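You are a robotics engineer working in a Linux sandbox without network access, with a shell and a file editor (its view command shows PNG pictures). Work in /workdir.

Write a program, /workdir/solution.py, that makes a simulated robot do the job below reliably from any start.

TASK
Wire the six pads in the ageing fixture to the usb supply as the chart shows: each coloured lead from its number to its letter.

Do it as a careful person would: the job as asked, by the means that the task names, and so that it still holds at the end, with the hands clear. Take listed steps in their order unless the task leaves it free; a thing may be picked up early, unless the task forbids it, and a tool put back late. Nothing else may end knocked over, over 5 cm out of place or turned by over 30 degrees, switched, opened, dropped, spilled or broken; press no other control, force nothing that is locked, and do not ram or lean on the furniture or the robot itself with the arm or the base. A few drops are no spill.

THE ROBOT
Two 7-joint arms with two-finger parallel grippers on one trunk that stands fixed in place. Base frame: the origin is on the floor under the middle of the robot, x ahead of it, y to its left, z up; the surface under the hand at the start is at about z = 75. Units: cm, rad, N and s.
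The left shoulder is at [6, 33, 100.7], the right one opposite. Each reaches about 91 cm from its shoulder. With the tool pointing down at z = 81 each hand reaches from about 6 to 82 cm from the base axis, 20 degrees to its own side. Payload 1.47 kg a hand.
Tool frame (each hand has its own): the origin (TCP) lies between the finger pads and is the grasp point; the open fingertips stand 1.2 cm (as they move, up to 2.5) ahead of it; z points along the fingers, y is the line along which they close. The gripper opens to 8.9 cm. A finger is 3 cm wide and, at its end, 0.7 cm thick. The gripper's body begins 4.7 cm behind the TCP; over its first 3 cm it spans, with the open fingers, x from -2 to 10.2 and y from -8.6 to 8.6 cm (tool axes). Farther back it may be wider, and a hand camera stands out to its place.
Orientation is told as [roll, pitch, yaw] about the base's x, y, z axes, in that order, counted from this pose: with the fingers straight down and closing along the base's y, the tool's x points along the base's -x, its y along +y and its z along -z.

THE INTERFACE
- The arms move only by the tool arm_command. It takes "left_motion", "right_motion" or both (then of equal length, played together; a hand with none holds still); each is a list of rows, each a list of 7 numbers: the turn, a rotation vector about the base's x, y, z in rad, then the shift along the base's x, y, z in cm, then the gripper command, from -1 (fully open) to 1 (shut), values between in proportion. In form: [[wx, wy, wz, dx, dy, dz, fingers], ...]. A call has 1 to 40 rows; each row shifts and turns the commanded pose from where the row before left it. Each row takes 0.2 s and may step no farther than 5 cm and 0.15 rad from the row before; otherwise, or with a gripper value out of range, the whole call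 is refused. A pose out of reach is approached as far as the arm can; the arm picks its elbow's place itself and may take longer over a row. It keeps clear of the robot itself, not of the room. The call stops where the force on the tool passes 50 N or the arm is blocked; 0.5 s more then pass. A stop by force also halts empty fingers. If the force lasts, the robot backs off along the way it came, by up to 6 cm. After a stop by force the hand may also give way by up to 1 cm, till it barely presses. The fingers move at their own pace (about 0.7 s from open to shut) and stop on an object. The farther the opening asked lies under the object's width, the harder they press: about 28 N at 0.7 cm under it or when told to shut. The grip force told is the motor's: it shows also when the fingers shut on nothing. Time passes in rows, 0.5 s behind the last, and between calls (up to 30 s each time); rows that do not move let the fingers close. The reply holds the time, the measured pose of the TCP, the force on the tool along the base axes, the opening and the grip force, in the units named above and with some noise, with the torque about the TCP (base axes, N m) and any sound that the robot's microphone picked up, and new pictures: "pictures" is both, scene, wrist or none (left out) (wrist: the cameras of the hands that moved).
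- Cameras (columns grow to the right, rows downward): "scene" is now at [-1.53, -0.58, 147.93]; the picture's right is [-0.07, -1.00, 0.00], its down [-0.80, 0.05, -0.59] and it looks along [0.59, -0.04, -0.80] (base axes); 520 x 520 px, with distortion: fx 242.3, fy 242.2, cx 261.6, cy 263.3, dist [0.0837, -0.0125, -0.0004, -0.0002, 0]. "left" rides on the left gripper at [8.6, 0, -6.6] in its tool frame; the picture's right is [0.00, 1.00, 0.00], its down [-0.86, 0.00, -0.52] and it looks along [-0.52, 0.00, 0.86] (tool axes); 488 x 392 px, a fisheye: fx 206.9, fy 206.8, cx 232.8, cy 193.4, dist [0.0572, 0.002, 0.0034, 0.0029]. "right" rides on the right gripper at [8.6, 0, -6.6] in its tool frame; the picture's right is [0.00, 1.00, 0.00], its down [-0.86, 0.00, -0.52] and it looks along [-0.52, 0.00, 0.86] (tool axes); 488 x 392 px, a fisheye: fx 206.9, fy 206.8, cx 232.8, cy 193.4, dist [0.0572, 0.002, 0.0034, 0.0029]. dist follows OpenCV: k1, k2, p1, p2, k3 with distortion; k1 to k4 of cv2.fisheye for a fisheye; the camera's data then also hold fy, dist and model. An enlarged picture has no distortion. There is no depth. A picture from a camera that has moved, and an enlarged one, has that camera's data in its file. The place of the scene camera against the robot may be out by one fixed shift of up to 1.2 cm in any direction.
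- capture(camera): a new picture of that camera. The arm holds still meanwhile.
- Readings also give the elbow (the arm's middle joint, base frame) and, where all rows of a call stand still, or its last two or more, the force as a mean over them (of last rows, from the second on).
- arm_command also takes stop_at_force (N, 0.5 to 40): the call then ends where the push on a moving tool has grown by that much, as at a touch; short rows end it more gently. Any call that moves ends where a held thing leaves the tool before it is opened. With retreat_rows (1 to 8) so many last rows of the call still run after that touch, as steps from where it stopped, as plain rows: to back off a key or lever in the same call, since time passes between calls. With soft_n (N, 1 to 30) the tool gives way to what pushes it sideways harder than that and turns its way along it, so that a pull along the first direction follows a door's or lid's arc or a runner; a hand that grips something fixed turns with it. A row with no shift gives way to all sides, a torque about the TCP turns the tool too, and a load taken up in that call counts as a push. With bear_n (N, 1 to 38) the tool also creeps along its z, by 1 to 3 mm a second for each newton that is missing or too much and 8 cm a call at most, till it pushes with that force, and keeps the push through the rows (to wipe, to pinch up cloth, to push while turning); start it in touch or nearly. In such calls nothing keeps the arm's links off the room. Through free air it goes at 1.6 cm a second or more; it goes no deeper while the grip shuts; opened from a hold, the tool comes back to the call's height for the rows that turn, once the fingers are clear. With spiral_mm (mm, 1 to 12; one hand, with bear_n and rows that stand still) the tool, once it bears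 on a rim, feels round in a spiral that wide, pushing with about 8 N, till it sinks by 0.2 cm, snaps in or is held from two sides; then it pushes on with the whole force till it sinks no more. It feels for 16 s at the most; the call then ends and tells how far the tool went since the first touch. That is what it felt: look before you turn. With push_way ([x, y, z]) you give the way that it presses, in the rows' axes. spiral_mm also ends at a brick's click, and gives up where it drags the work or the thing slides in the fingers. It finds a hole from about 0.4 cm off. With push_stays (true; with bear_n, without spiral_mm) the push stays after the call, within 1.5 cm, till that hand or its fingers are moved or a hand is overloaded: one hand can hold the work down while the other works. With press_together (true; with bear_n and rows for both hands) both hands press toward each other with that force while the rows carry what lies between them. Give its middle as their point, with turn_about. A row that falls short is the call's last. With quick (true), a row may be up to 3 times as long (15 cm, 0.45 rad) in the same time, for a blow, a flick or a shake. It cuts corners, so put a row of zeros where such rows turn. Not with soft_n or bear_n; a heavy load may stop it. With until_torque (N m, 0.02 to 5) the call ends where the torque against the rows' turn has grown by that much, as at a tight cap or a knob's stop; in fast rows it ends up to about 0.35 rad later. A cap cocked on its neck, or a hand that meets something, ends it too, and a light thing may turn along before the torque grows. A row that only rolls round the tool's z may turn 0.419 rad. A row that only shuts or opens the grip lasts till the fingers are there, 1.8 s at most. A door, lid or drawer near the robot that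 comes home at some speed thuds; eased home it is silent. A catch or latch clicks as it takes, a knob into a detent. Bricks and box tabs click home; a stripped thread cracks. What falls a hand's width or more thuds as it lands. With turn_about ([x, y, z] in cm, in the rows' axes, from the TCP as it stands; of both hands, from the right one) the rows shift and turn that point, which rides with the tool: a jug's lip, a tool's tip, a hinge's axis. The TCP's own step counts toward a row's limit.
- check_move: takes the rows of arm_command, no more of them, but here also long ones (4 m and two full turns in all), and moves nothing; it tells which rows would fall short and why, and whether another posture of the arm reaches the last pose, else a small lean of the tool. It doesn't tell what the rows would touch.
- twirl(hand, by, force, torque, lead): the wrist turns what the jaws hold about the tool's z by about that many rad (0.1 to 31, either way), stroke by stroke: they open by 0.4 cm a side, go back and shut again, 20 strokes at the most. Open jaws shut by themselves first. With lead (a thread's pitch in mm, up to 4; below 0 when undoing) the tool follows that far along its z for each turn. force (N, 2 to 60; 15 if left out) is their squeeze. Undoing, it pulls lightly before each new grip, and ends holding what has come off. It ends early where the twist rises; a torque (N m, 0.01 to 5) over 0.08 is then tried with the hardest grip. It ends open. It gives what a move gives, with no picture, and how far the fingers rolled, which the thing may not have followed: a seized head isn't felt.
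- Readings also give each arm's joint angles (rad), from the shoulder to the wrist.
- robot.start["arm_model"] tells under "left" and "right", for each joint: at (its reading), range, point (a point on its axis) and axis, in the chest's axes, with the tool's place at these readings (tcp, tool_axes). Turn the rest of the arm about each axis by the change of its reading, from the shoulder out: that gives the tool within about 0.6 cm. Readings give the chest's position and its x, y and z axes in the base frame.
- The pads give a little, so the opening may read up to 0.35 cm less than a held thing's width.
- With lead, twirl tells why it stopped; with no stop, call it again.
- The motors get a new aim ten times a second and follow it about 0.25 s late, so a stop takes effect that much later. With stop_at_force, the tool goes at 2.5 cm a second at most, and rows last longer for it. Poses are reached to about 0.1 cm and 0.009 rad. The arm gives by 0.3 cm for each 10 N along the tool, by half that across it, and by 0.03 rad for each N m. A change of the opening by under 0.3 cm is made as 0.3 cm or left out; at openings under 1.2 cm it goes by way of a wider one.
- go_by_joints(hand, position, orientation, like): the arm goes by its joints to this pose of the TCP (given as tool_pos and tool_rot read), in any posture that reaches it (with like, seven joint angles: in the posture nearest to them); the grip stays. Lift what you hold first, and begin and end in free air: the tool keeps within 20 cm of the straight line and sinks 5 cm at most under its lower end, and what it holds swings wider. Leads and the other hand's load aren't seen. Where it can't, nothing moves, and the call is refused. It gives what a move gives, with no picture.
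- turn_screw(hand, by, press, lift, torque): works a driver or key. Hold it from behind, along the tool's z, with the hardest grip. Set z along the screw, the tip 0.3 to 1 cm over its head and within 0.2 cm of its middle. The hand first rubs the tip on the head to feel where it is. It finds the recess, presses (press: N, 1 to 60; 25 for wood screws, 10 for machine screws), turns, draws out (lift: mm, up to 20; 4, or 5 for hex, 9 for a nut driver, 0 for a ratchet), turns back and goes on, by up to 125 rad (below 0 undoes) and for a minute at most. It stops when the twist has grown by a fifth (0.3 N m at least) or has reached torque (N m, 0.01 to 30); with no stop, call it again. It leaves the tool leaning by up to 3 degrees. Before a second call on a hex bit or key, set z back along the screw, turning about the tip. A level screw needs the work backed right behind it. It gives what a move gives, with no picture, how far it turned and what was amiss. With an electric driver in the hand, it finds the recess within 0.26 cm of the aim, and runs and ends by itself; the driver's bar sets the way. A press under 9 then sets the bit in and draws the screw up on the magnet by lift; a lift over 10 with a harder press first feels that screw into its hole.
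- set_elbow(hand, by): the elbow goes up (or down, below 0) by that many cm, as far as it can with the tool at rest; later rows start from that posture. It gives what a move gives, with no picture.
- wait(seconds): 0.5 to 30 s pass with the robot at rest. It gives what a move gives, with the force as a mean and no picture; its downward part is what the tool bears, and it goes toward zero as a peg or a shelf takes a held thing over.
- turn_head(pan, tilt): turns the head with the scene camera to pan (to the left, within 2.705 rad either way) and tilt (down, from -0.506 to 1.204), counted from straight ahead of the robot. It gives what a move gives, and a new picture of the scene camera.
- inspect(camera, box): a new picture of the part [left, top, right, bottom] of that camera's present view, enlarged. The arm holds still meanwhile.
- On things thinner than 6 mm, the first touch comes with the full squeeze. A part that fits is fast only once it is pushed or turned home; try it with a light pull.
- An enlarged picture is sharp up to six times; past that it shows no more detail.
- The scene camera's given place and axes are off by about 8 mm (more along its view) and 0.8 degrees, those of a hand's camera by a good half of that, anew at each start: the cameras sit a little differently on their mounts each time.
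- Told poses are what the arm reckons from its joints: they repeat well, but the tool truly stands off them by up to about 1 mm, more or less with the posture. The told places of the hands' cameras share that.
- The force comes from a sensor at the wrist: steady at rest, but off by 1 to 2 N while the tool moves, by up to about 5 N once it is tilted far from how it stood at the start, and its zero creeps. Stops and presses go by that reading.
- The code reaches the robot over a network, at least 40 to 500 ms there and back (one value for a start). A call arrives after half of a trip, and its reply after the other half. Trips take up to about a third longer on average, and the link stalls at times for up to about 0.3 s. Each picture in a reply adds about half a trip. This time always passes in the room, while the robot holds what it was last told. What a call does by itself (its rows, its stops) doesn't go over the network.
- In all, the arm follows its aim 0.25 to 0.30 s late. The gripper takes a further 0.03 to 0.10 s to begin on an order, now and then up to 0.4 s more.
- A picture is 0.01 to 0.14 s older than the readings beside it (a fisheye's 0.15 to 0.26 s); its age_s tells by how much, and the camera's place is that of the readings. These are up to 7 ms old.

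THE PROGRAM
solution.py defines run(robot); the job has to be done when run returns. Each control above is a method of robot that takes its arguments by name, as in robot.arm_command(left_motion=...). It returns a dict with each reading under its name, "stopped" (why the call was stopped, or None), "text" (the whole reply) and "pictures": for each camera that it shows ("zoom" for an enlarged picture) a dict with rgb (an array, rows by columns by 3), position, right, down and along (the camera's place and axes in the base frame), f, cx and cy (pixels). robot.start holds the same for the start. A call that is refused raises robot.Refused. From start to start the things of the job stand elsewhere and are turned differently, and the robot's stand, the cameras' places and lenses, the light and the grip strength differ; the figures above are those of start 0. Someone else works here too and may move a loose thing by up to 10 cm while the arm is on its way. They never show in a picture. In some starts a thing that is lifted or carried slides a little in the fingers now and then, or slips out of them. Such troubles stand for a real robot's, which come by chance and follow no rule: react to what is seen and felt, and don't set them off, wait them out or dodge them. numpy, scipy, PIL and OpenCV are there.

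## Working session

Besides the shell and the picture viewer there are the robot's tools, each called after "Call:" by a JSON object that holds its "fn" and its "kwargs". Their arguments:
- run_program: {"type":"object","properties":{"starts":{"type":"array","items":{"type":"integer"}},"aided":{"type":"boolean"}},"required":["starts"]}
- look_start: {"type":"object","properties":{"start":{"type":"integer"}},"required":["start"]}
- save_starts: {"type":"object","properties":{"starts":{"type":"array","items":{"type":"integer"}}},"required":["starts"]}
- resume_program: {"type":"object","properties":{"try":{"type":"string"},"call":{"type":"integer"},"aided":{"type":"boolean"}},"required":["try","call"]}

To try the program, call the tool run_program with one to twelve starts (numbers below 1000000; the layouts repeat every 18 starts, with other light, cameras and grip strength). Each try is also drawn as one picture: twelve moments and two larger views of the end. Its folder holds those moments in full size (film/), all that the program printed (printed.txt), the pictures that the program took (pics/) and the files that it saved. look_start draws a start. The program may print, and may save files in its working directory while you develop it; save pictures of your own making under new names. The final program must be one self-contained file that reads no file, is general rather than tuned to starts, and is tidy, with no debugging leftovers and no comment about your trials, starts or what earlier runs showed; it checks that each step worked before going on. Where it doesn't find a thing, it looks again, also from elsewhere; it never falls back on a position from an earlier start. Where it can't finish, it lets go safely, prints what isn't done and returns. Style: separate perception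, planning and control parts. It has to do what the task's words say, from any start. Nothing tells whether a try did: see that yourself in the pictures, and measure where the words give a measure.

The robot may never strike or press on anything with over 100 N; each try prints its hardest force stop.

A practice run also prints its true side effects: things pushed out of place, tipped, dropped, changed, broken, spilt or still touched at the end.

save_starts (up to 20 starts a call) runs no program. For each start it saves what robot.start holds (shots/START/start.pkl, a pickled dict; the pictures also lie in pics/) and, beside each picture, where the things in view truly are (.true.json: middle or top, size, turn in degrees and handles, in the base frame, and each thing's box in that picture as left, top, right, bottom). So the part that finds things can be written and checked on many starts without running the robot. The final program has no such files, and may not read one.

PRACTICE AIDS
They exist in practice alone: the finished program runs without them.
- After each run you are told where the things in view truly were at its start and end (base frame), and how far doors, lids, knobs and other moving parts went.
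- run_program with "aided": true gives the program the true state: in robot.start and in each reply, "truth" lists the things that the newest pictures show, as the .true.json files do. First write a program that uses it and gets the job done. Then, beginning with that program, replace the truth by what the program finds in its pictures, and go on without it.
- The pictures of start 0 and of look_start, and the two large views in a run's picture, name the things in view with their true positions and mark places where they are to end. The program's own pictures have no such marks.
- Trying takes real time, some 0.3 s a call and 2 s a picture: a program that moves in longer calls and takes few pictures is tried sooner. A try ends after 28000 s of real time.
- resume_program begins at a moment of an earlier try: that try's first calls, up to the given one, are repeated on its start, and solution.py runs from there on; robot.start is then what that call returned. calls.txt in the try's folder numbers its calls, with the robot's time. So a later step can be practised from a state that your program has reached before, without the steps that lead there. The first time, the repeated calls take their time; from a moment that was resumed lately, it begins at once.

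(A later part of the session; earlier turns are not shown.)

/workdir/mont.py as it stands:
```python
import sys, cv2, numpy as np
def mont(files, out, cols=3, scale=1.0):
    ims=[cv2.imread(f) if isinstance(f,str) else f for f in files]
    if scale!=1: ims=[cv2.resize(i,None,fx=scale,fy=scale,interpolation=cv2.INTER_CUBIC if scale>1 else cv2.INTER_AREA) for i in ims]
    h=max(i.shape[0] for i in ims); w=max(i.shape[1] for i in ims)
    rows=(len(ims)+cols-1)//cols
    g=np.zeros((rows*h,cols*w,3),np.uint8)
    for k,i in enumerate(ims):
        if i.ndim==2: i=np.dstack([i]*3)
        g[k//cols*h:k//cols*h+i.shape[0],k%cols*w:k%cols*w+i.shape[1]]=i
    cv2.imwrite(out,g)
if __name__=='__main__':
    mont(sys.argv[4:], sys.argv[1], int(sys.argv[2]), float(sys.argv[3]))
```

```bash
cd /workdir; d=$(ls -d runs/010*); head -20 $d/printed.txt | cut -c1-140;  rm -f view/a.png; python3 mont.py view/a.png 3 1 $(ls $d/pics/*zoom.png | tail -n 6)
```

```text
down 71.9 l [53.91, 7.14, 77.87, -0.005, 0.002, 4.853] F [-0.2, 0.1, 0.3] w 2.28 0.5 stopped in row 5 (left hand): the force on the tool cha
grip 73.7 l [53.82, 7.13, 77.85, -0.005, 0.002, 4.853] F [0.4, 0.0, 0.1] w 1.63 28.2  []
 89.7 l [60.21, 8.29, 81.41, 0.003, 0.0, 0.002] F [0.0, 0.4, -0.1] w 1.63 28.2  []
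 91.1 l [60.29, 8.3, 81.51, 0.003, 0.0, 0.002] F [0.0, 0.3, -0.4] w 1.63 27.9  []
 93.7 l [60.44, 8.28, 81.52, 0.003, 0.0, 0.002] F [0.0, 0.2, -0.1] w 1.63 27.4  []
 95.5 l [60.61, 8.29, 81.59, 0.002, 0.0, 0.0] F [-1.5, -1.0, 2.1] w 1.63 28.1  []
 97.4 l [60.69, 8.26, 81.58, 0.003, 0.002, 0.002] F [-3.8, 0.3, 3.6] w 1.63 28.3  []
 99.2 l [60.77, 8.27, 81.62, -0.003, 0.007, 0.0] F [-7.4, 0.4, 5.1] w 1.63 27.8  []
 101.0 l [60.91, 8.23, 81.65, -0.003, 0.008, 0.0] F [-9.0, 0.7, 5.0] w 1.63 27.2  []
 102.8 l [60.98, 8.22, 81.61, -0.002, 0.012, 0.0] F [-11.4, 1.5, 6.2] w 1.63 27.2  []
 104.6 l [61.04, 8.22, 81.64, -0.002, 0.014, 0.0] F [-13.5, 2.4, 7.4] w 1.63 27.6  []
 106.5 l [61.46, 8.24, 81.61, -0.004, 0.011, -0.0] F [-9.6, 1.2, 5.7] w 1.63 27.8  ['heard: snap']
 109.0 l [61.45, 8.24, 81.6, -0.005, 0.005, 0.0] F [-4.8, -0.2, 4.0] w 1.63 28.0  []
 110.9 l [61.44, 8.25, 81.59, -0.007, 0.001, -0.002] F [-0.7, -2.3, 1.9] w 1.63 28.3  []
 112.7 l [61.42, 8.26, 81.58, -0.009, -0.004, -0.002] F [4.0, -3.9, -0.1] w 1.63 27.8  []
 114.5 l [61.38, 8.27, 81.57, -0.009, -0.007, 0.0] F [7.0, -3.8, -1.1] w 1.63 28.2  []
 116.3 l [61.29, 8.3, 81.58, -0.011, -0.007, -0.002] F [8.7, -4.5, -1.6] w 1.63 28.3  []
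 118.1 l [61.1, 8.33, 81.59, -0.011, -0.009, -0.002] F [8.8, -4.7, -1.6] w 1.63 27.8  []
 119.9 l [60.48, 8.36, 81.47, -0.005, 0.004, 0.0] F [0.0, 0.1, -0.2] w 1.63 27.6  ['heard: pop']
 121.8 l [60.26, 8.33, 81.55, -0.005, 0.004, 0.0] F [0.1, 0.1, -0.3] w 1.63 28.0  []
```

View /workdir/view/a.png

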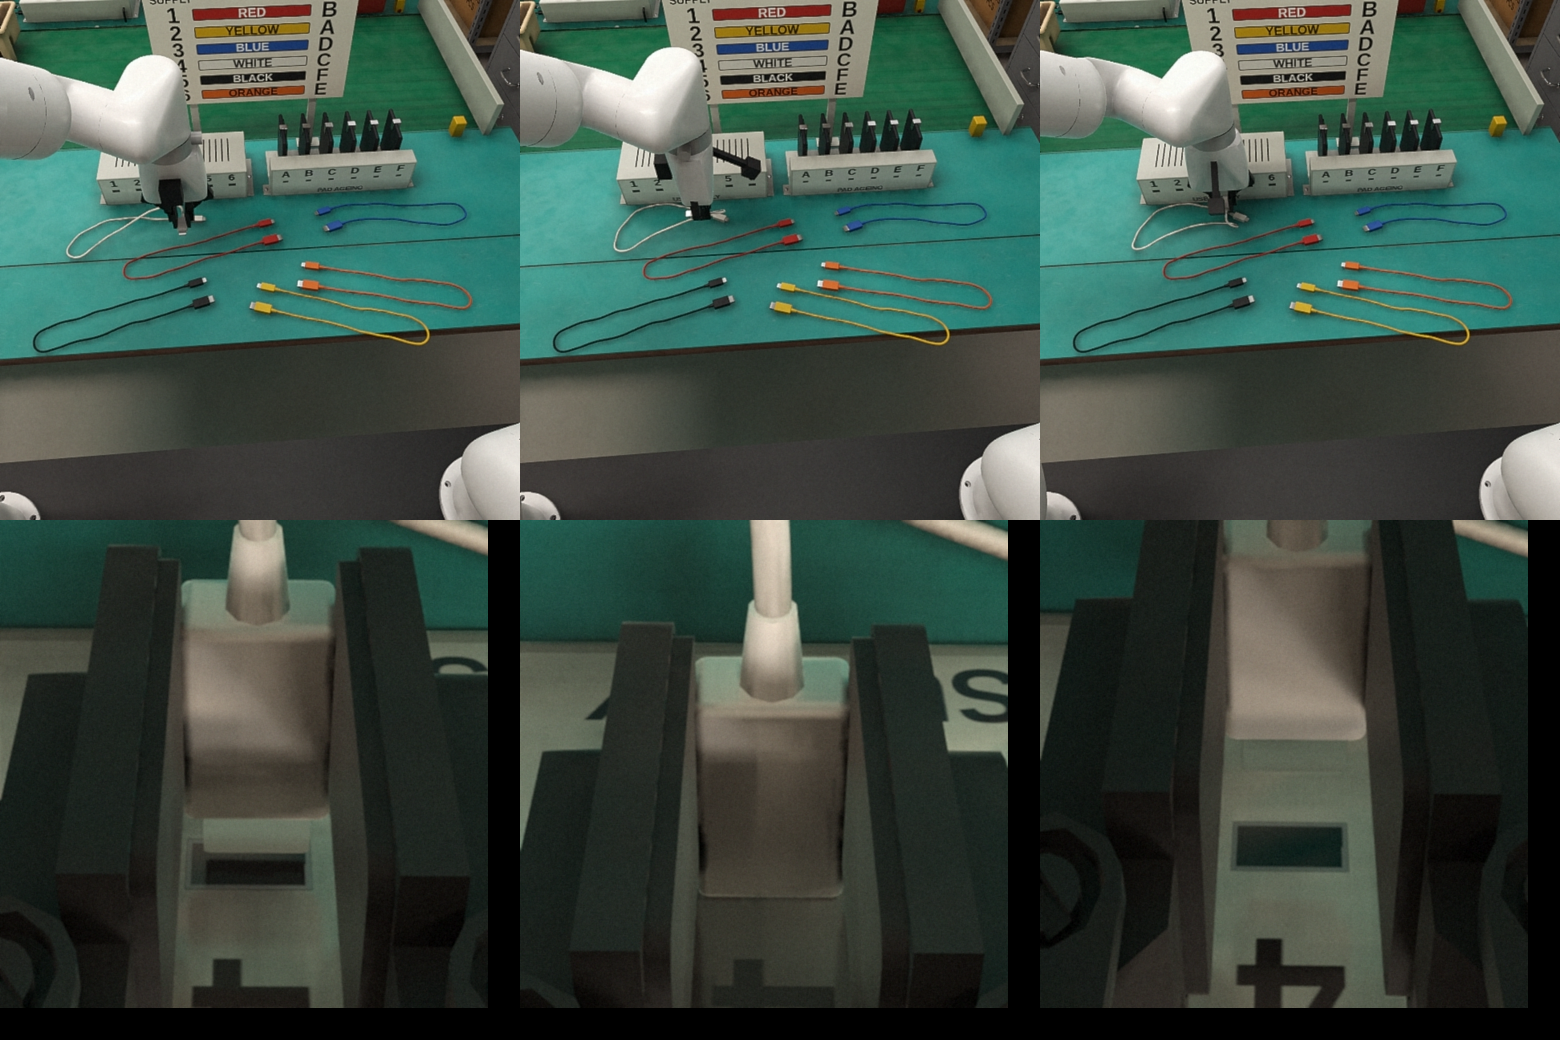

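```bash
cd /workdir && ls && wc -l src/*.py && cat src/10_camera.py src/20_bench.py
```

```text
__pycache__
build.sh
cam.py
dev.py
exp1.py
exp2.py
expbase.py
lib0.py
mont.py
ortho.py
pics
runs
shots
solution.py
src
start0
survey
t1.py
t2.py
view
  136 src/10_camera.py
  202 src/20_bench.py
   38 src/25_calib.py
  134 src/50_control.py
   70 src/60_survey.py
  580 total
"""Wires six pads to a USB supply as the chart on the bench shows.

Perception finds the socket rows, the chart and the plugs in the pictures.
Planning picks the next plug, the hand and the grip.  Control moves the arms.
Units: cm, rad, N; everything is in the robot's base frame unless noted.
"""
from dataclasses import dataclass, replace
from itertools import combinations

import cv2
import numpy as np
from scipy import ndimage
from scipy.optimize import least_squares, linear_sum_assignment, minimize
from scipy.spatial.transform import Rotation

# =============================================================================
# Sizes of the parts and of the robot
# =============================================================================

TABLE_Z = 75.0
SOCKET_HEIGHT = 4.2       # middle of a socket over the table
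SOCKET_PITCH = 4.5
LABEL_HEIGHT = 1.9        # middle of a label over its socket
BOX_WIDTH, BOX_DEPTH, BOX_HEIGHT = 28.0, 11.0, 7.4
CORD = 0.36               # thickness of a lead
COLOURS = ("red", "orange", "yellow", "blue", "white", "black")

FINGERTIP = 2.53          # ahead of the TCP at small openings
FINGER_WIDTH, FINGER_THICKNESS = 3.0, 0.7
FULL_OPENING = 8.9
CAMERA_MOUNT = np.array([8.6, 0.0, -6.6])
SIDE = {"left": 1, "right": -1}
UP = np.array([0.0, 0.0, 1.0])


@dataclass(frozen=True)
class Kind:
    """Shape of a plug: its body, the metal tip ahead of it, the sleeve behind it."""
    name: str
    length: float
    width: float
    height: float
    tip_length: float
    tip_width: float
    tip_height: float
    sleeve: float = 0.8


WIDE = Kind("wide", 2.8, 1.6, 0.9, 1.05, 1.2, 0.45)
SMALL = Kind("small", 2.5, 1.3, 0.8, 0.7, 0.84, 0.26)


# =============================================================================
# Geometry
# =============================================================================

def heading(yaw):
    return np.array([np.cos(yaw), np.sin(yaw), 0.0])


def across(yaw):
    """The level unit vector to the left of a heading."""
    return np.array([-np.sin(yaw), np.cos(yaw), 0.0])


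def wrap(angle):
    return (angle + np.pi) % (2 * np.pi) - np.pi


def tool_axes(roll=0.0, pitch=0.0, yaw=0.0):
    """The tool's axes (columns) for an orientation as the robot tells it."""
    return Rotation.from_euler("xyz", [roll, pitch, yaw]).as_matrix() @ np.diag([-1.0, 1.0, -1.0])


class View:
    """A picture and its camera; error is the camera's (turn, shift) off its told pose."""

    def __init__(self, picture, error=np.zeros(6)):
        self.picture = picture
        self.rgb = picture["rgb"]
        u, _, vt = np.linalg.svd(np.array([picture[k] for k in ("right", "down", "along")], float))
        told = u @ vt
        self.axes = Rotation.from_rotvec(error[:3]).as_matrix().T @ told
        self.position = np.asarray(picture["position"], float) + error[3:] @ told
        self.focal = np.array([picture["f"], picture.get("fy", picture["f"])], float)
        self.centre = np.array([picture["cx"], picture["cy"]], float)
        self.model = picture.get("model")
        self.dist = np.asarray(picture.get("dist", ()), float)

    def _stretch(self, r2):
        """The lens's radial stretch."""
        k = self.dist if self.model == "fisheye" else self.dist[[0, 1, 4]]
        return 1 + sum(c * r2 ** (i + 1) for i, c in enumerate(k))

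    def project(self, points):
        c = (np.asarray(points, float) - self.position) @ self.axes.T
        if self.model == "fisheye":
            r = np.hypot(c[..., :1], c[..., 1:2]) + 1e-12
            xy = c[..., :2] / r * np.arctan2(r, c[..., 2:])
        else:
            xy = c[..., :2] / np.maximum(c[..., 2:], 1e-3)
        if self.model:
            xy = xy * self._stretch(np.minimum((xy ** 2).sum(-1, keepdims=True), 3.0))
        return xy * self.focal + self.centre

    def rays(self, pixels):
        seen = xy = (np.asarray(pixels, float) - self.centre) / self.focal
        for _ in range(15 if self.model else 0):
            xy = seen / self._stretch((xy ** 2).sum(-1, keepdims=True))
        r = np.hypot(xy[..., :1], xy[..., 1:]) + 1e-12
        angle = r if self.model == "fisheye" else np.arctan(r)
        return np.concatenate([xy / r * np.sin(angle), np.cos(angle)], -1) @ self.axes

    def on_plane(self, pixels, point, normal=UP):
        rays = self.rays(pixels)
        return self.position + rays * ((point - self.position) @ normal / (rays @ normal))[..., None]

    def shows(self, points, margin=2):
        pixels = self.project(points)
        size = np.array(self.rgb.shape[1::-1])
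        return ((pixels >= margin) & (pixels <= size - 1 - margin)).all(-1)

    def sample(self, points, image=None):
        """The picture (or an image laid out like it) at a 2-D array of points."""
        pixels = self.project(points).astype(np.float32)
        return cv2.remap(self.rgb if image is None else image, pixels[..., 0], pixels[..., 1],
                         cv2.INTER_LINEAR, borderMode=cv2.BORDER_REPLICATE)


def patch(centre, right, down, width, height, step):
    """A grid of points on a plane, laid out like a picture."""
    u = np.arange(-width / 2 + step / 2, width / 2, step)
    v = np.arange(-height / 2 + step / 2, height / 2, step)
    return centre + u[None, :, None] * right + v[:, None, None] * down


# =============================================================================
# Perception: the socket rows and the chart
# =============================================================================

@dataclass
class Panel:
    """A row of six sockets; yaw is the way in which a plug goes in."""
    centre: np.ndarray
    yaw: float

    def sockets(self):
        return self.centre + np.outer(2.5 - np.arange(6), across(self.yaw)) * SOCKET_PITCH

    def distance(self, points):
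        """Level distance of points from the box."""
        d = np.asarray(points) - self.centre
        ahead = np.abs(d @ heading(self.yaw) - BOX_DEPTH / 2) - BOX_DEPTH / 2
        aside = np.abs(d @ across(self.yaw)) - BOX_WIDTH / 2
        return np.hypot(np.maximum(ahead, 0), np.maximum(aside, 0))


def grey(rgb):
    return rgb.astype(np.float32).mean(-1)


def ink(rgb, size):
    """How much darker than its ground each pixel is (0 to 1), for marks under size pixels."""
    level = cv2.GaussianBlur(grey(rgb), (0, 0), 0.5)
    ground = cv2.morphologyEx(cv2.GaussianBlur(level, (0, 0), 1.0), cv2.MORPH_CLOSE,
                              np.ones((size, size), np.uint8))
    return np.clip(1 - level / (ground + 1), 0, 1)


def blobs(mask, least):
    """The pixels (column, row) of each connected part of a mask."""
    labels, _ = ndimage.label(mask, np.ones((3, 3)))
    found = []
    for i, where in enumerate(ndimage.find_objects(labels), 1):
        rows, columns = np.nonzero(labels[where] == i)
        if len(rows) >= least:
            found.append(np.column_stack([columns + where[1].start, rows + where[0].start]))
    return found


def find_panels(view):
    """The rows of six dark slots in a picture of the head camera, the widest slots first."""
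    level = (TABLE_Z + SOCKET_HEIGHT) * UP
    size = int(view.focal[0] / 60) | 1
    darkness = ink(view.rgb, size)
    marks, widths = [], []
    for pixels in blobs(darkness > 0.25, 3):
        middle = view.on_plane(pixels.mean(0), level)
        ahead = (middle - view.position) * [1, 1, 0]
        if middle[0] < 0 or np.linalg.norm(ahead) > 130:
            continue
        on_face = view.on_plane(pixels, middle, np.array([1.0, 0.0, 0.0]))
        width, height = on_face[:, 1:].std(0) * 12 ** 0.5
        if 0.6 < width < 2.0 and height < min(0.75 * width, 1.1):
            marks.append(middle)
            widths.append(width)
    marks, widths, rows = np.array(marks), np.array(widths), []
    for a, b in combinations(range(len(marks)), 2):
        span = (marks[a] - marks[b]) * np.sign(marks[a][1] - marks[b][1])
        yaw = np.arctan2(-span[0], span[1])
        if abs(np.linalg.norm(span) - 5 * SOCKET_PITCH) > 1.0 or abs(yaw) > 0.8:
            continue
        expected = np.linspace(marks[a], marks[b], 6)
        gaps = np.linalg.norm(expected[:, None] - marks, axis=-1)
        if gaps.min(1).max() < 0.35:
            members = gaps.argmin(1)
            rows.append((widths[members].mean(), Panel(marks[members].mean(0), yaw)))
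    return [panel for _, panel in sorted(rows, key=lambda row: -row[0])]


def find_slots(view, panel, reach):
    """The pixels of the middles of the panel's slots, by socket, sought within reach (cm)."""
    step, found = 0.04, {}
    for index, socket in enumerate(panel.sockets()):
        points = patch(socket, -across(panel.yaw), -UP, 3.0 + 2 * reach, 1.6 + 2 * reach, step)
        sight = socket - view.position
        if not view.shows(socket, 8) or sight @ heading(panel.yaw) < 0.3 * np.linalg.norm(sight):
            continue
        level = cv2.GaussianBlur(grey(view.sample(points)), (0, 0), 1.0)
        ground = cv2.morphologyEx(level, cv2.MORPH_CLOSE, np.ones((31, 31), np.uint8))
        darkness = 1 - level / (ground + 1)
        nearest = reach
        for cells in blobs(darkness > 0.4, 60):
            width, height = cells.std(0) * step * 12 ** 0.5
            filled = len(cells) * step ** 2 / (width * height + 1e-6)
            if not (0.75 < width < 1.6 and 0.2 < height < 0.8 and filled > 0.9):
                continue
            near = np.zeros(level.shape, np.uint8)
            near[cells[:, 1], cells[:, 0]] = 1
            weight = np.clip(darkness - 0.25, 0, 0.3) * cv2.dilate(near, np.ones((5, 5), np.uint8))
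            middle = (points * weight[..., None]).sum((0, 1)) / weight.sum()
            if np.linalg.norm(middle - socket) < nearest:
                nearest, found[index] = np.linalg.norm(middle - socket), view.project(middle)
    return found


def glyph(darkness):
    """A printed sign, centred and scaled to a standard size, as a unit vector."""
    moments = cv2.moments(darkness)
    x, y = moments["m10"] / moments["m00"], moments["m01"] / moments["m00"]
    sx, sy = np.sqrt(np.array([moments["mu20"], moments["mu02"]]) / moments["m00"]) / 7
    shape = cv2.warpAffine(darkness, np.array([[sx, 0, x - 16 * sx], [0, sy, y - 16 * sy]]), (33, 33),
                           flags=cv2.INTER_LINEAR | cv2.WARP_INVERSE_MAP)
    shape = cv2.GaussianBlur(shape, (0, 0), 1.5)
    shape -= shape.mean()
    return shape.ravel() / np.linalg.norm(shape)


def read_labels(view, panel):
    """The signs printed over the panel's sockets."""
    signs = []
    for socket in panel.sockets():
        points = patch(socket + LABEL_HEIGHT * UP, -across(panel.yaw), -UP, 2.8, 2.4, 0.04)
        level = grey(view.sample(points))
        darkness = 1 - level / np.percentile(level, 70)
        signs.append(glyph(np.clip(darkness / darkness.max() - 0.25, 0, 1).astype(np.float32)))
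    return np.array(signs)


def name_colour(rgb, paper):
    """The name of a printed colour, seen beside white paper."""
    colour = np.float32(rgb / paper)
    hue, saturation, value = cv2.cvtColor(colour[None, None], cv2.COLOR_RGB2HSV)[0, 0]
    if value < 0.4:
        return "black"
    if saturation < 0.3:
        return "white"
    hues = {"red": 0, "orange": 22, "yellow": 48, "blue": 220}
    return min(hues, key=lambda name: abs(wrap(np.radians(hue - hues[name]))))


def find_bars(rgb):
    """The left and right ends of the chart's strongly coloured bars, from the top."""
    hue, saturation, value = cv2.split(cv2.cvtColor(rgb, cv2.COLOR_RGB2HSV))
    coloured = np.uint8((saturation > 120) & (value > 50) & ((hue < 35) | (hue > 100)))
    bars = []
    for pixels in blobs(cv2.morphologyEx(coloured, cv2.MORPH_CLOSE, np.ones((1, 15), np.uint8)), 60):
        middle = pixels.mean(0)
        axis = np.linalg.svd(pixels - middle, full_matrices=False)[2][0]
        axis = axis * np.sign(axis[0])
        along, aside = (pixels - middle) @ axis, (pixels - middle) @ [-axis[1], axis[0]]
        length, thickness = np.ptp(along), np.ptp(aside) + 1
        if 5 < length / thickness < 16 and axis[0] > 0.85 and len(pixels) > 0.5 * length * thickness:
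            bars.append((middle + along.min() * axis, middle + along.max() * axis))
    bars, stack = np.array(bars).reshape(-1, 2, 2), np.zeros((0, 2, 2))
    for bar in bars:
        span = bar[1] - bar[0]
        offsets = (bars - bar) @ np.array([span, [-span[1], span[0]]]).T / (span @ span)
        alike = bars[(np.abs(offsets) < [0.2, 0.9]).all((1, 2))]
        if len(alike) > len(stack):
            stack = alike[np.argsort(alike[:, 0, 1])]
    return stack if len(stack) >= 3 else None


def read_chart(rgb):
    """Each colour's pair of signs (left, right of its bar), or None if the chart isn't clear."""
    bars = find_bars(rgb)
    if bars is None:
        return None
    unit, margin = 300, 150
    drop = unit * np.linalg.norm(bars[-1].mean(0) - bars[0].mean(0)) / np.linalg.norm(bars[:, 1] - bars[:, 0], axis=1).mean()
    top = unit - drop / 2
    corners = np.float32([[margin, top], [margin + unit, top], [margin, top + drop], [margin + unit, top + drop]])
    sheet = cv2.warpPerspective(rgb, cv2.getPerspectiveTransform(np.float32(bars[[0, -1]].reshape(4, 2)), corners),
                                (2 * unit, 2 * unit))
    darkness = ink(sheet, 31)
    columns = []
    for low, high in ((margin - 110, margin - 10), (margin + unit + 10, margin + unit + 110)):
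        signs = []
        for pixels in blobs(darkness > 0.35, 60):
            (left, upper), (right, lower) = pixels.min(0), pixels.max(0)
            if low < left and right < high and 26 < lower - upper < 60 and right - left > 10:
                cut = darkness[max(upper - 2, 0):lower + 3, left - 2:right + 3]
                signs.append(((upper + lower) // 2, glyph(np.clip(cut / cut.max() - 0.25, 0, 1))))
        columns.append([s for s in signs if sum(abs(s[0] - other[0]) < 15 for other in signs) == 1])
    chart = {}
    for row, number in columns[0]:
        for other_row, letter in columns[1]:
            if abs(row - other_row) < 10:
                line = sheet[row - 4:row + 5].astype(np.float32)
                paper = np.median(line[:, margin - 22:margin - 10], (0, 1))
                colour = name_colour(np.median(line[:, margin + 12:margin + 50], (0, 1)), paper)
                if colour in chart:
                    return None
                chart[colour] = (number, letter)
    return chart if len(chart) == 6 else None


def match_signs(signs, labels):
    """For each of the chart's signs the socket that bears it, or None if that is in doubt."""
    likeness = np.array(signs) @ labels.T
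    _, order = linear_sum_assignment(-likeness)
    matched = likeness[:, order]
    own = np.diag(matched)
    lead = own[:, None] + own[None, :] - matched - matched.T + np.eye(len(own))
    return order if own.min() > 0.6 and lead.min() > 0.05 else None
```

```bash
cd /workdir && cat src/25_calib.py src/50_control.py src/60_survey.py && cat dev.py expbase.py exp1.py exp2.py
```

```text
# =============================================================================
# Perception: where the cameras truly sit
# =============================================================================

def adjust(sightings, panels, errors, spread, free_panels):
    """Fits the cameras' errors (and the panels, if free) to the slots that were seen.

    sightings: (camera, picture, panel's index, {socket: pixel}); spread: how far
    off (rad, cm) a camera may be.  Returns the panels, the errors and the misfit in cm.
    """
    cameras = sorted({sighting[0] for sighting in sightings})
    known = np.array([[*panel.centre, panel.yaw] for panel in panels])

    def unpack(x):
        rows = known + free_panels * x[:known.size].reshape(known.shape)
        return ([Panel(row[:3], row[3]) for row in rows],
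                {**errors, **dict(zip(cameras, x[known.size:].reshape(-1, 6)))})

    def misses(x):
        fitted, offsets = unpack(x)
        gaps = []
        for camera, picture, index, slots in sightings:
            view = View(picture, offsets[camera])
            sights = fitted[index].sockets()[list(slots)] - view.position
            gaps.append(np.cross(sights, view.rays(list(slots.values()))))
        return np.concatenate(gaps)

    def residuals(x):
        fitted, offsets = unpack(x)
        priors = [offsets[camera] / np.repeat(spread, 3) for camera in cameras]
        heights = [(panel.centre[2] - TABLE_Z - SOCKET_HEIGHT) / 0.02 for panel in fitted]
        return np.concatenate([misses(x).ravel() / 0.04, *priors, heights, x[:known.size] / 3])

    start = np.concatenate([np.zeros(known.size), *(errors[camera] for camera in cameras)])
    x = least_squares(residuals, start, loss="soft_l1", f_scale=2.0, x_scale="jac").x
    return (*unpack(x), float(np.median(np.linalg.norm(misses(x), axis=1))))


# =============================================================================
# Control
# =============================================================================

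@dataclass(frozen=True)
class Pose:
    """A place of the TCP; yaw counts on past a full turn, as the wrist winds."""
    position: np.ndarray
    yaw: float
    pitch: float = 0.0
    roll: float = 0.0

    def vector(self):
        return np.array([*self.position, self.roll, self.pitch, self.yaw])

    def axes(self):
        return tool_axes(self.roll, self.pitch, self.yaw)

    def shifted(self, shift):
        return replace(self, position=self.position + shift)


def bearing(hand, position):
    """The heading from a hand's shoulder to a position."""
    return np.arctan2(position[1] - 33.0 * SIDE[hand], position[0] - 6.0)


class Rig:
    """The robot with its last readings and the errors of its cameras."""

    def __init__(self, robot):
        self.robot = robot
        self.readings = dict(robot.start)
        self.errors = {camera: np.zeros(6) for camera in ("scene", "left", "right")}
        self.lenses = dict(robot.start["pictures"])
        self.arms = {hand: Arm(self, hand) for hand in SIDE}

    def call(self, control, **arguments):
        reply = getattr(self.robot, control)(**arguments)
        self.readings.update(reply)
        return reply

    def capture(self, camera):
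        return View(self.robot.capture(camera=camera)["pictures"][camera], self.errors[camera])

    def wide_view(self, camera):
        """The camera as it stands now, without a new picture."""
        lens = self.lenses[camera]
        if camera in self.arms:
            pose = self.arms[camera].pose
            right, down, along = np.array([[0, 1, 0], [-0.855, 0, -0.518], [-0.518, 0, 0.855]]) @ pose.axes().T
            lens = {**lens, "right": right, "down": down, "along": along,
                    "position": pose.position + pose.axes() @ CAMERA_MOUNT}
        return View(lens, self.errors[camera])

    def enlarge(self, camera, points):
        """An enlarged picture that takes in the points."""
        wide = self.wide_view(camera)
        pixels = wide.project(np.reshape(points, (-1, 3)))
        size = np.array(wide.rgb.shape[1::-1])
        half = np.clip(np.ptp(pixels, axis=0).max() / 2, size.max() / 13, size.min() / 2 - 1)
        middle = np.clip((pixels.min(0) + pixels.max(0)) / 2, half, size - 1 - half)
        box = [int(v) for v in (*(middle - half), *(middle + half))]
        return View(self.robot.inspect(camera=camera, box=box)["pictures"]["zoom"], self.errors[camera])


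class Arm:
    """Moves one hand through poses and works its fingers."""

    REST_JOINTS = (0.6, -1.12, -0.75, 2.3, -0.67, 1.77, -2.78)

    def __init__(self, rig, hand):
        self.rig, self.hand = rig, hand
        self.fingers = -1.0
        self.rest = Pose(np.array([28.0, 52.0 * SIDE[hand], 105.0]), 0.3 * SIDE[hand])

    def reading(self, name):
        return np.array(self.rig.readings[f"{self.hand}_{name}"], float)

    @property
    def pose(self):
        position, (roll, pitch, yaw) = self.reading("tool_pos"), self.reading("tool_rot")
        wound = bearing(self.hand, position) + SIDE[self.hand] * (np.pi + self.reading("joint angles")[6])
        return Pose(position, wound + wrap(yaw - wound), pitch, roll)

    def rows(self, poses, step):
        """Rows from the present pose through the given ones."""
        rows, last = [], self.pose
        for pose in poses:
            start, change = last.vector(), pose.vector() - last.vector()
            count = int(max(np.linalg.norm(change[:3]) / step, np.abs(change[3:]).sum() / 0.145)) + 1
            for i in range(count):
                before, after = (tool_axes(*(start + change * k / count)[3:]) for k in (i, i + 1))
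                turn = Rotation.from_matrix(after @ before.T).as_rotvec()
                rows.append([*turn.tolist(), *(change[:3] / count).tolist(), self.fingers])
            last = pose
        return rows

    def still(self, count):
        return [[0.0] * 6 + [self.fingers]] * count

    def play(self, rows, **options):
        """Plays rows, up to the first stop; returns the last reply."""
        for first in range(0, len(rows), 40):
            reply = self.rig.call("arm_command", **{f"{self.hand}_motion": rows[first:first + 40]}, **options)
            if reply["stopped"]:
                break
        return reply

    def move(self, *poses, step=4.5, settle=0, **options):
        """Goes through the poses; tells whether the hand got to the last one."""
        reply = self.play(self.rows(poses, step) + self.still(settle), **options)
        miss = self.pose.vector() - poses[-1].vector()
        return not reply["stopped"] and np.linalg.norm(miss[:3]) < 0.6 and np.abs(miss[3:]).max() < 0.05

    def set_opening(self, width):
        """Sets the opening that the next rows ask for."""
        self.fingers = float(np.clip(1 - 2 * width / FULL_OPENING, -1, 1))

    def grip(self, width):
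        self.set_opening(width)
        self.play(self.still(1))

    def park(self):
        """Takes the hand to its place of rest, with the elbow out and the wrist unwound."""
        pose = self.pose
        if pose.position[2] < 100 or abs(pose.yaw) < np.pi:
            if np.linalg.norm(pose.position - self.rest.position) > 1:
                self.move(replace(pose, position=pose.position * [1, 1, 0] + max(pose.position[2], 88) * UP), self.rest)
        if np.abs(self.reading("joint angles") - self.REST_JOINTS).max() > 0.6:
            self.rig.call("go_by_joints", hand=self.hand, position=self.rest.position.tolist(),
                          orientation=[0.0, 0.0, self.rest.yaw], like=list(self.REST_JOINTS))


class Unfinished(Exception):
    """The job can't go on."""


def box_corners(centre, size):
    return np.array([centre + np.array(size) * [x, y, z] / 2 for x in (-1, 1) for y in (-1, 1) for z in (-1, 1)])


def survey_panels(rig):
    """Finds the supply and the fixture with the head camera; also gives its close views of them."""
    for x, y in ((68, -5), (58, 5), (76, -15), (62, 20), (62, -30), (50, -5)):
        wide = rig.enlarge("scene", box_corners(np.array([x, y, 82.0]), (30, 90, 14)))
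        panels = find_panels(wide)
        if len(panels) == 2:
            return panels, wide
    raise Unfinished("the supply and the fixture were not found")


def survey_chart(rig, panels, wide):
    """For each colour and kind of plug, the index of its socket."""
    middle = (panels[0].centre + panels[1].centre) / 2
    for attempt in range(6):
        views = [rig.enlarge("scene", box_corners(panel.centre, (4, 30, 8))) for panel in panels]
        bars = find_bars(wide.rgb)
        if bars is not None:
            ends = wide.position + 100 * wide.rays(bars.reshape(-1, 2))
            close = rig.enlarge("scene", ends.mean(0) + (ends - ends.mean(0)) * (2.1 + 0.15 * attempt))
            chart = read_chart(close.rgb)
            if chart:
                orders = [match_signs([signs[k] for signs in chart.values()], read_labels(views[k], panels[k]))
                          for k in (0, 1)]
                if all(order is not None for order in orders):
                    return {(colour, kind): int(index) for kind, order in zip((WIDE, SMALL), orders)
                            for colour, index in zip(chart, order)}, views
        wide = rig.enlarge("scene", box_corners(middle + [20, 0, 15], (20, 60 + 10 * attempt, 30)))
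    raise Unfinished("the chart could not be read")


def calibration_poses(hand, panel):
    """Poses from which a hand's camera sees a panel from different sides."""
    side = SIDE[hand]
    for back, aside, up, yaw, pitch, roll in ((11, 2, 10, 0.15, -0.35, 0.0), (7, -5, 6, 0.15, 0.0, 0.0),
                                             (8, 0, 8, 0.3, -0.1, -0.4), (9, -3, 8, 0.3, -0.1, 0.4),
                                             (10, 0, 7, 0.9, 0.0, 0.0), (13, 4, 8, 1.6, 0.0, 0.0)):
        position = panel.centre - back * heading(panel.yaw) + side * aside * across(panel.yaw) + up * UP
        yield Pose(position, panel.yaw + side * yaw, pitch, side * roll)


def calibrate(rig, panels, head_views):
    """Measures the panels with the hands' cameras, and each camera's error by them."""
    shots = []
    for hand, arm in rig.arms.items():
        own = max(panels, key=lambda panel: panel.centre[1] * SIDE[hand])
        for pose in calibration_poses(hand, own):
            print(hand, arm.move(pose, settle=1), arm.reading("joint angles"))
            shots.append((hand, rig.capture(hand).picture))
        arm.park()
    for reach in (1.5, 0.5):
        sightings = [(hand, picture, index, find_slots(View(picture, rig.errors[hand]), panel, reach))
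                     for hand, picture in shots for index, panel in enumerate(panels)]
        sightings = [s for s in sightings if len(s[3]) >= 2]
        panels, rig.errors, misfit = adjust(sightings, panels, rig.errors, (0.015, 0.7), True)
        print([(s[0][0], s[2], len(s[3])) for s in sightings], panels, misfit)
    sightings = [("scene", view.picture, index, find_slots(view, panels[index], 1.8))
                 for index, view in enumerate(head_views)]
    _, rig.errors, misfit = adjust(sightings, panels, rig.errors, (0.015, 0.9), False)
    print([len(s[3]) for s in sightings], {k: v.round(4).tolist() for k, v in rig.errors.items()}, misfit)
    return panels


import json, glob, os, re, cv2, numpy as np
from mont import mont
_src=''.join(open(f).read() for f in sorted(glob.glob('/workdir/src/*.py')))
exec(compile(_src,'solution_all','exec'))
def pic(path):
    path=path.replace('.png','')
    d=json.load(open(path+'.json')); d['rgb']=cv2.imread(path+'.png')[:,:,::-1].copy()
    return d
def truth(i):
    th={}
    for c in ['scene','left','right']:
        for t in json.load(open(f'/workdir/shots/{i}/pics/000_{c}.true.json'))['things']: th[t['name']]=t
    return th
def save(ims,cols=3,scale=1,out='/workdir/view/a.png'):
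    mont([np.ascontiguousarray(i[:,:,::-1]) if i.ndim==3 else i for i in ims],out,cols,scale)
def show(arm, tag=''):
    r=arm.rig.readings
    print(tag, '%.1f'%r['time'], arm.hand[0], arm.pose.vector().round(3).tolist(), 'F', arm.reading('wrist_force').tolist(), 'w', arm.reading('gripper_width'), arm.reading('grip_force'), (r['stopped'] or '')[:60], [l for l in r['text'].split('\n') if l.startswith(('heard','felt','spiral'))])
def setup(robot):
    rig=Rig.__new__(Rig); rig.robot=robot; rig.readings=dict(robot.wait(seconds=0.5))
    rig.errors={'scene': np.array([-0.0026, 0.0063, 0.0092, 0.6008, 0.1702, -0.7621]), 'left': np.array([0.0059, -0.0036, -0.0064, -0.0625, -0.0236, -0.6263]), 'right': np.array([0.0026, -0.0143, 0.0026, 0.5366, 0.2065, 1.2833])}
    rig.lenses={c:robot.capture(camera=c)['pictures'][c] for c in rig.errors}
    rig.arms={h:Arm(rig,h) for h in SIDE}
    for a in rig.arms.values():
        a.set_opening(0 if a.reading('grip_force')>5 else a.reading('gripper_width'))
    return rig
def pick(arm, x, y, yaw, width, back=0.65, clear=0.2):
    p=np.array([x,y,75+FINGERTIP+clear])-back*heading(yaw)
    arm.set_opening(width+0.7)
    arm.move(Pose(p+8*UP,yaw)); arm.move(Pose(p+2*UP,yaw))
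    arm.move(Pose(p,yaw),step=0.5,stop_at_force=4); show(arm,'down')
    arm.grip(0); show(arm,'grip')
    return p
def overview(rig):
    rig.enlarge('scene', box_corners(np.array([50,-5,76.]),(36,84,2)))
def run(robot):
    import pickle
    rig = Rig(robot)
    for arm in rig.arms.values(): arm.park()
    panels, wide = survey_panels(rig)
    wiring, views = survey_chart(rig, panels, wide)
    print([wiring[c,k] for k in (WIDE,SMALL) for c in COLOURS])
    panels = calibrate(rig, panels, views)
    pickle.dump(([(p.centre,p.yaw) for p in panels], rig.errors), open('calib.pkl','wb'))
def run(robot):
    rig=setup(robot); L,R=rig.arms['left'],rig.arms['right']
    p=pick(L,54.0,6.5,np.radians(278),1.6)
    L.move(Pose(p+5*UP,np.radians(278)),step=1.5)
    L.move(Pose(np.array([52,8.27,85]),np.radians(180))); overview(rig)
    L.move(Pose(np.array([54,8.27,85]),np.radians(90))); overview(rig)
    z=79.21+(p[2]-75.45); x=63.504-1.0-1.95
    L.move(Pose(np.array([x-2,8.27,z]),0)); overview(rig)
    for i in range(2): L.move(Pose(np.array([x-0.3,8.27,z]),0),step=1,settle=1); show(L)
    rig.enlarge('left', box_corners(np.array([62,8.27,79.2]),(5,3,2)))
    for i in range(16):
        L.play([[0,0,0,0.1,0,0,1]]*2+L.still(2)); show(L)
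        if 'snap' in rig.readings['text'] or L.reading('wrist_force')[0]<-28: break
    rig.enlarge('left', box_corners(np.array([62,8.27,79.2]),(5,3,2)))
    for i in range(14):
        L.play([[0,0,0,-0.1,0,0,1]]*2+L.still(2)); show(L)
    rig.enlarge('left', box_corners(np.array([62,8.27,79.2]),(5,3,2)))
```

```bash
cd /workdir && ls survey/0/ && cat ortho.py | head -40 && cat shots/0/pics/000_scene.true.json | head -c 1500; cat t2.py | head -30
```

```text
000_left.json
000_left.png
000_right.json
000_right.png
000_scene.json
000_scene.png
001_scene.json
001_scene.png
002_zoom.json
002_zoom.png
003_zoom.json
003_zoom.png
004_zoom.json
004_zoom.png
from cam import *
def ortho(p, o, ex, ey, w, h, res):
    o,ex,ey=map(lambda v:np.array(v,float),(o,ex,ey))
    u=(np.arange(int(w/res))+.5)*res-w/2; v=(np.arange(int(h/res))+.5)*res-h/2
    P=o+u[None,:,None]*ex+v[:,None,None]*ey
    m=p.proj(P).astype(np.float32)
    return cv2.remap(p.rgb,m[...,0],m[...,1],cv2.INTER_CUBIC)
def grid(im,res,step=0.5):
    im=im.copy(); h,w=im.shape[:2]
    for k in range(-40,41):
        x=int(round(w/2+k*step/res)); y=int(round(h/2+k*step/res))
        c=(255,0,255) if k==0 else (255,255,0)
        if 0<=x<w: im[::4,x]=c
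        if 0<=y<h: im[y,::4]=c
    return im
{"time_s": 0.0, "things": [{"name": "red test lead", "centre": [50.3, 7.9, 75.2], "corners": [[46.0, 19.0, 75.2], [51.7, -5.2, 75.4], [55.9, -4.7, 75.4], [48.6, 19.5, 75.2]], "top_z": 75.4, "box": [192, 253, 261, 281]}, {"name": "wide red plug", "centre": [52.2, -7.4, 75.4], "size": [1.6, 0.9, 4.6], "yaw": -168.0, "tilt": 90, "foot_top_z": [75.0, 75.9], "box": [261, 258, 273, 264]}, {"name": "small red plug", "centre": [56.3, -6.5, 75.4], "size": [1.3, 0.8, 4.0], "yaw": -168.0, "tilt": 90, "foot_top_z": [75.0, 75.8], "box": [259, 250, 269, 255]}, {"name": "yellow test lead", "centre": [35.0, -20.1, 75.2], "corners": [[29.8, -31.0, 75.1], [32.6, -31.5, 75.2], [41.2, -7.9, 75.4], [37.1, -6.9, 75.4]], "top_z": 75.4, "box": [270, 286, 348, 315]}, {"name": "wide yellow plug", "centre": [37.8, -4.8, 75.4], "size": [1.6, 0.9, 4.6], "yaw": -18.0, "tilt": 90, "foot_top_z": [75.0, 75.9], "box": [256, 292, 270, 299]}, {"name": "small yellow plug", "centre": [41.8, -6.1, 75.4], "size": [1.3, 0.8, 4.0], "yaw": -18.0, "tilt": 90, "foot_top_z": [75.0, 75.8], "box": [260, 282, 271, 288]}, {"name": "blue test lead", "centre": [57.2, -34.3, 75.2], "corners": [[54.9, -45.7, 75.2], [58.2, -45.6, 75.2], [59.2, -20.4, 75.4], [55.3, -22.0, 75.4]], "top_z": 75.4, "box": [299, 242, 367, 253]}, {"name": "wide blue plug", "centre": [54.6, -19.9, 75.4], "size": [1.6, 0.9, 4.6], "yaw": 18.0, "tilt": 90, "foot_top_z": [75.0, 75.9], "box": [293, 251, 305, 257]}, {"name": "small blue plug", "centre": [58.6,from dev import *
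for i in (0,):
    rgb=pic(sorted(glob.glob(f'survey/{i}/*zoom.png'))[0])['rgb']
    hue, saturation, value = cv2.split(cv2.cvtColor(rgb, cv2.COLOR_RGB2HSV))
    coloured = np.uint8((saturation > 120) & (value > 50) & ((hue < 35) | (hue > 100)))
    for pixels in blobs(cv2.morphologyEx(coloured, cv2.MORPH_CLOSE, np.ones((1, 15), np.uint8)), 60):
        print(pixels.min(0),pixels.max(0),len(pixels))
    print(find_bars(rgb))
```

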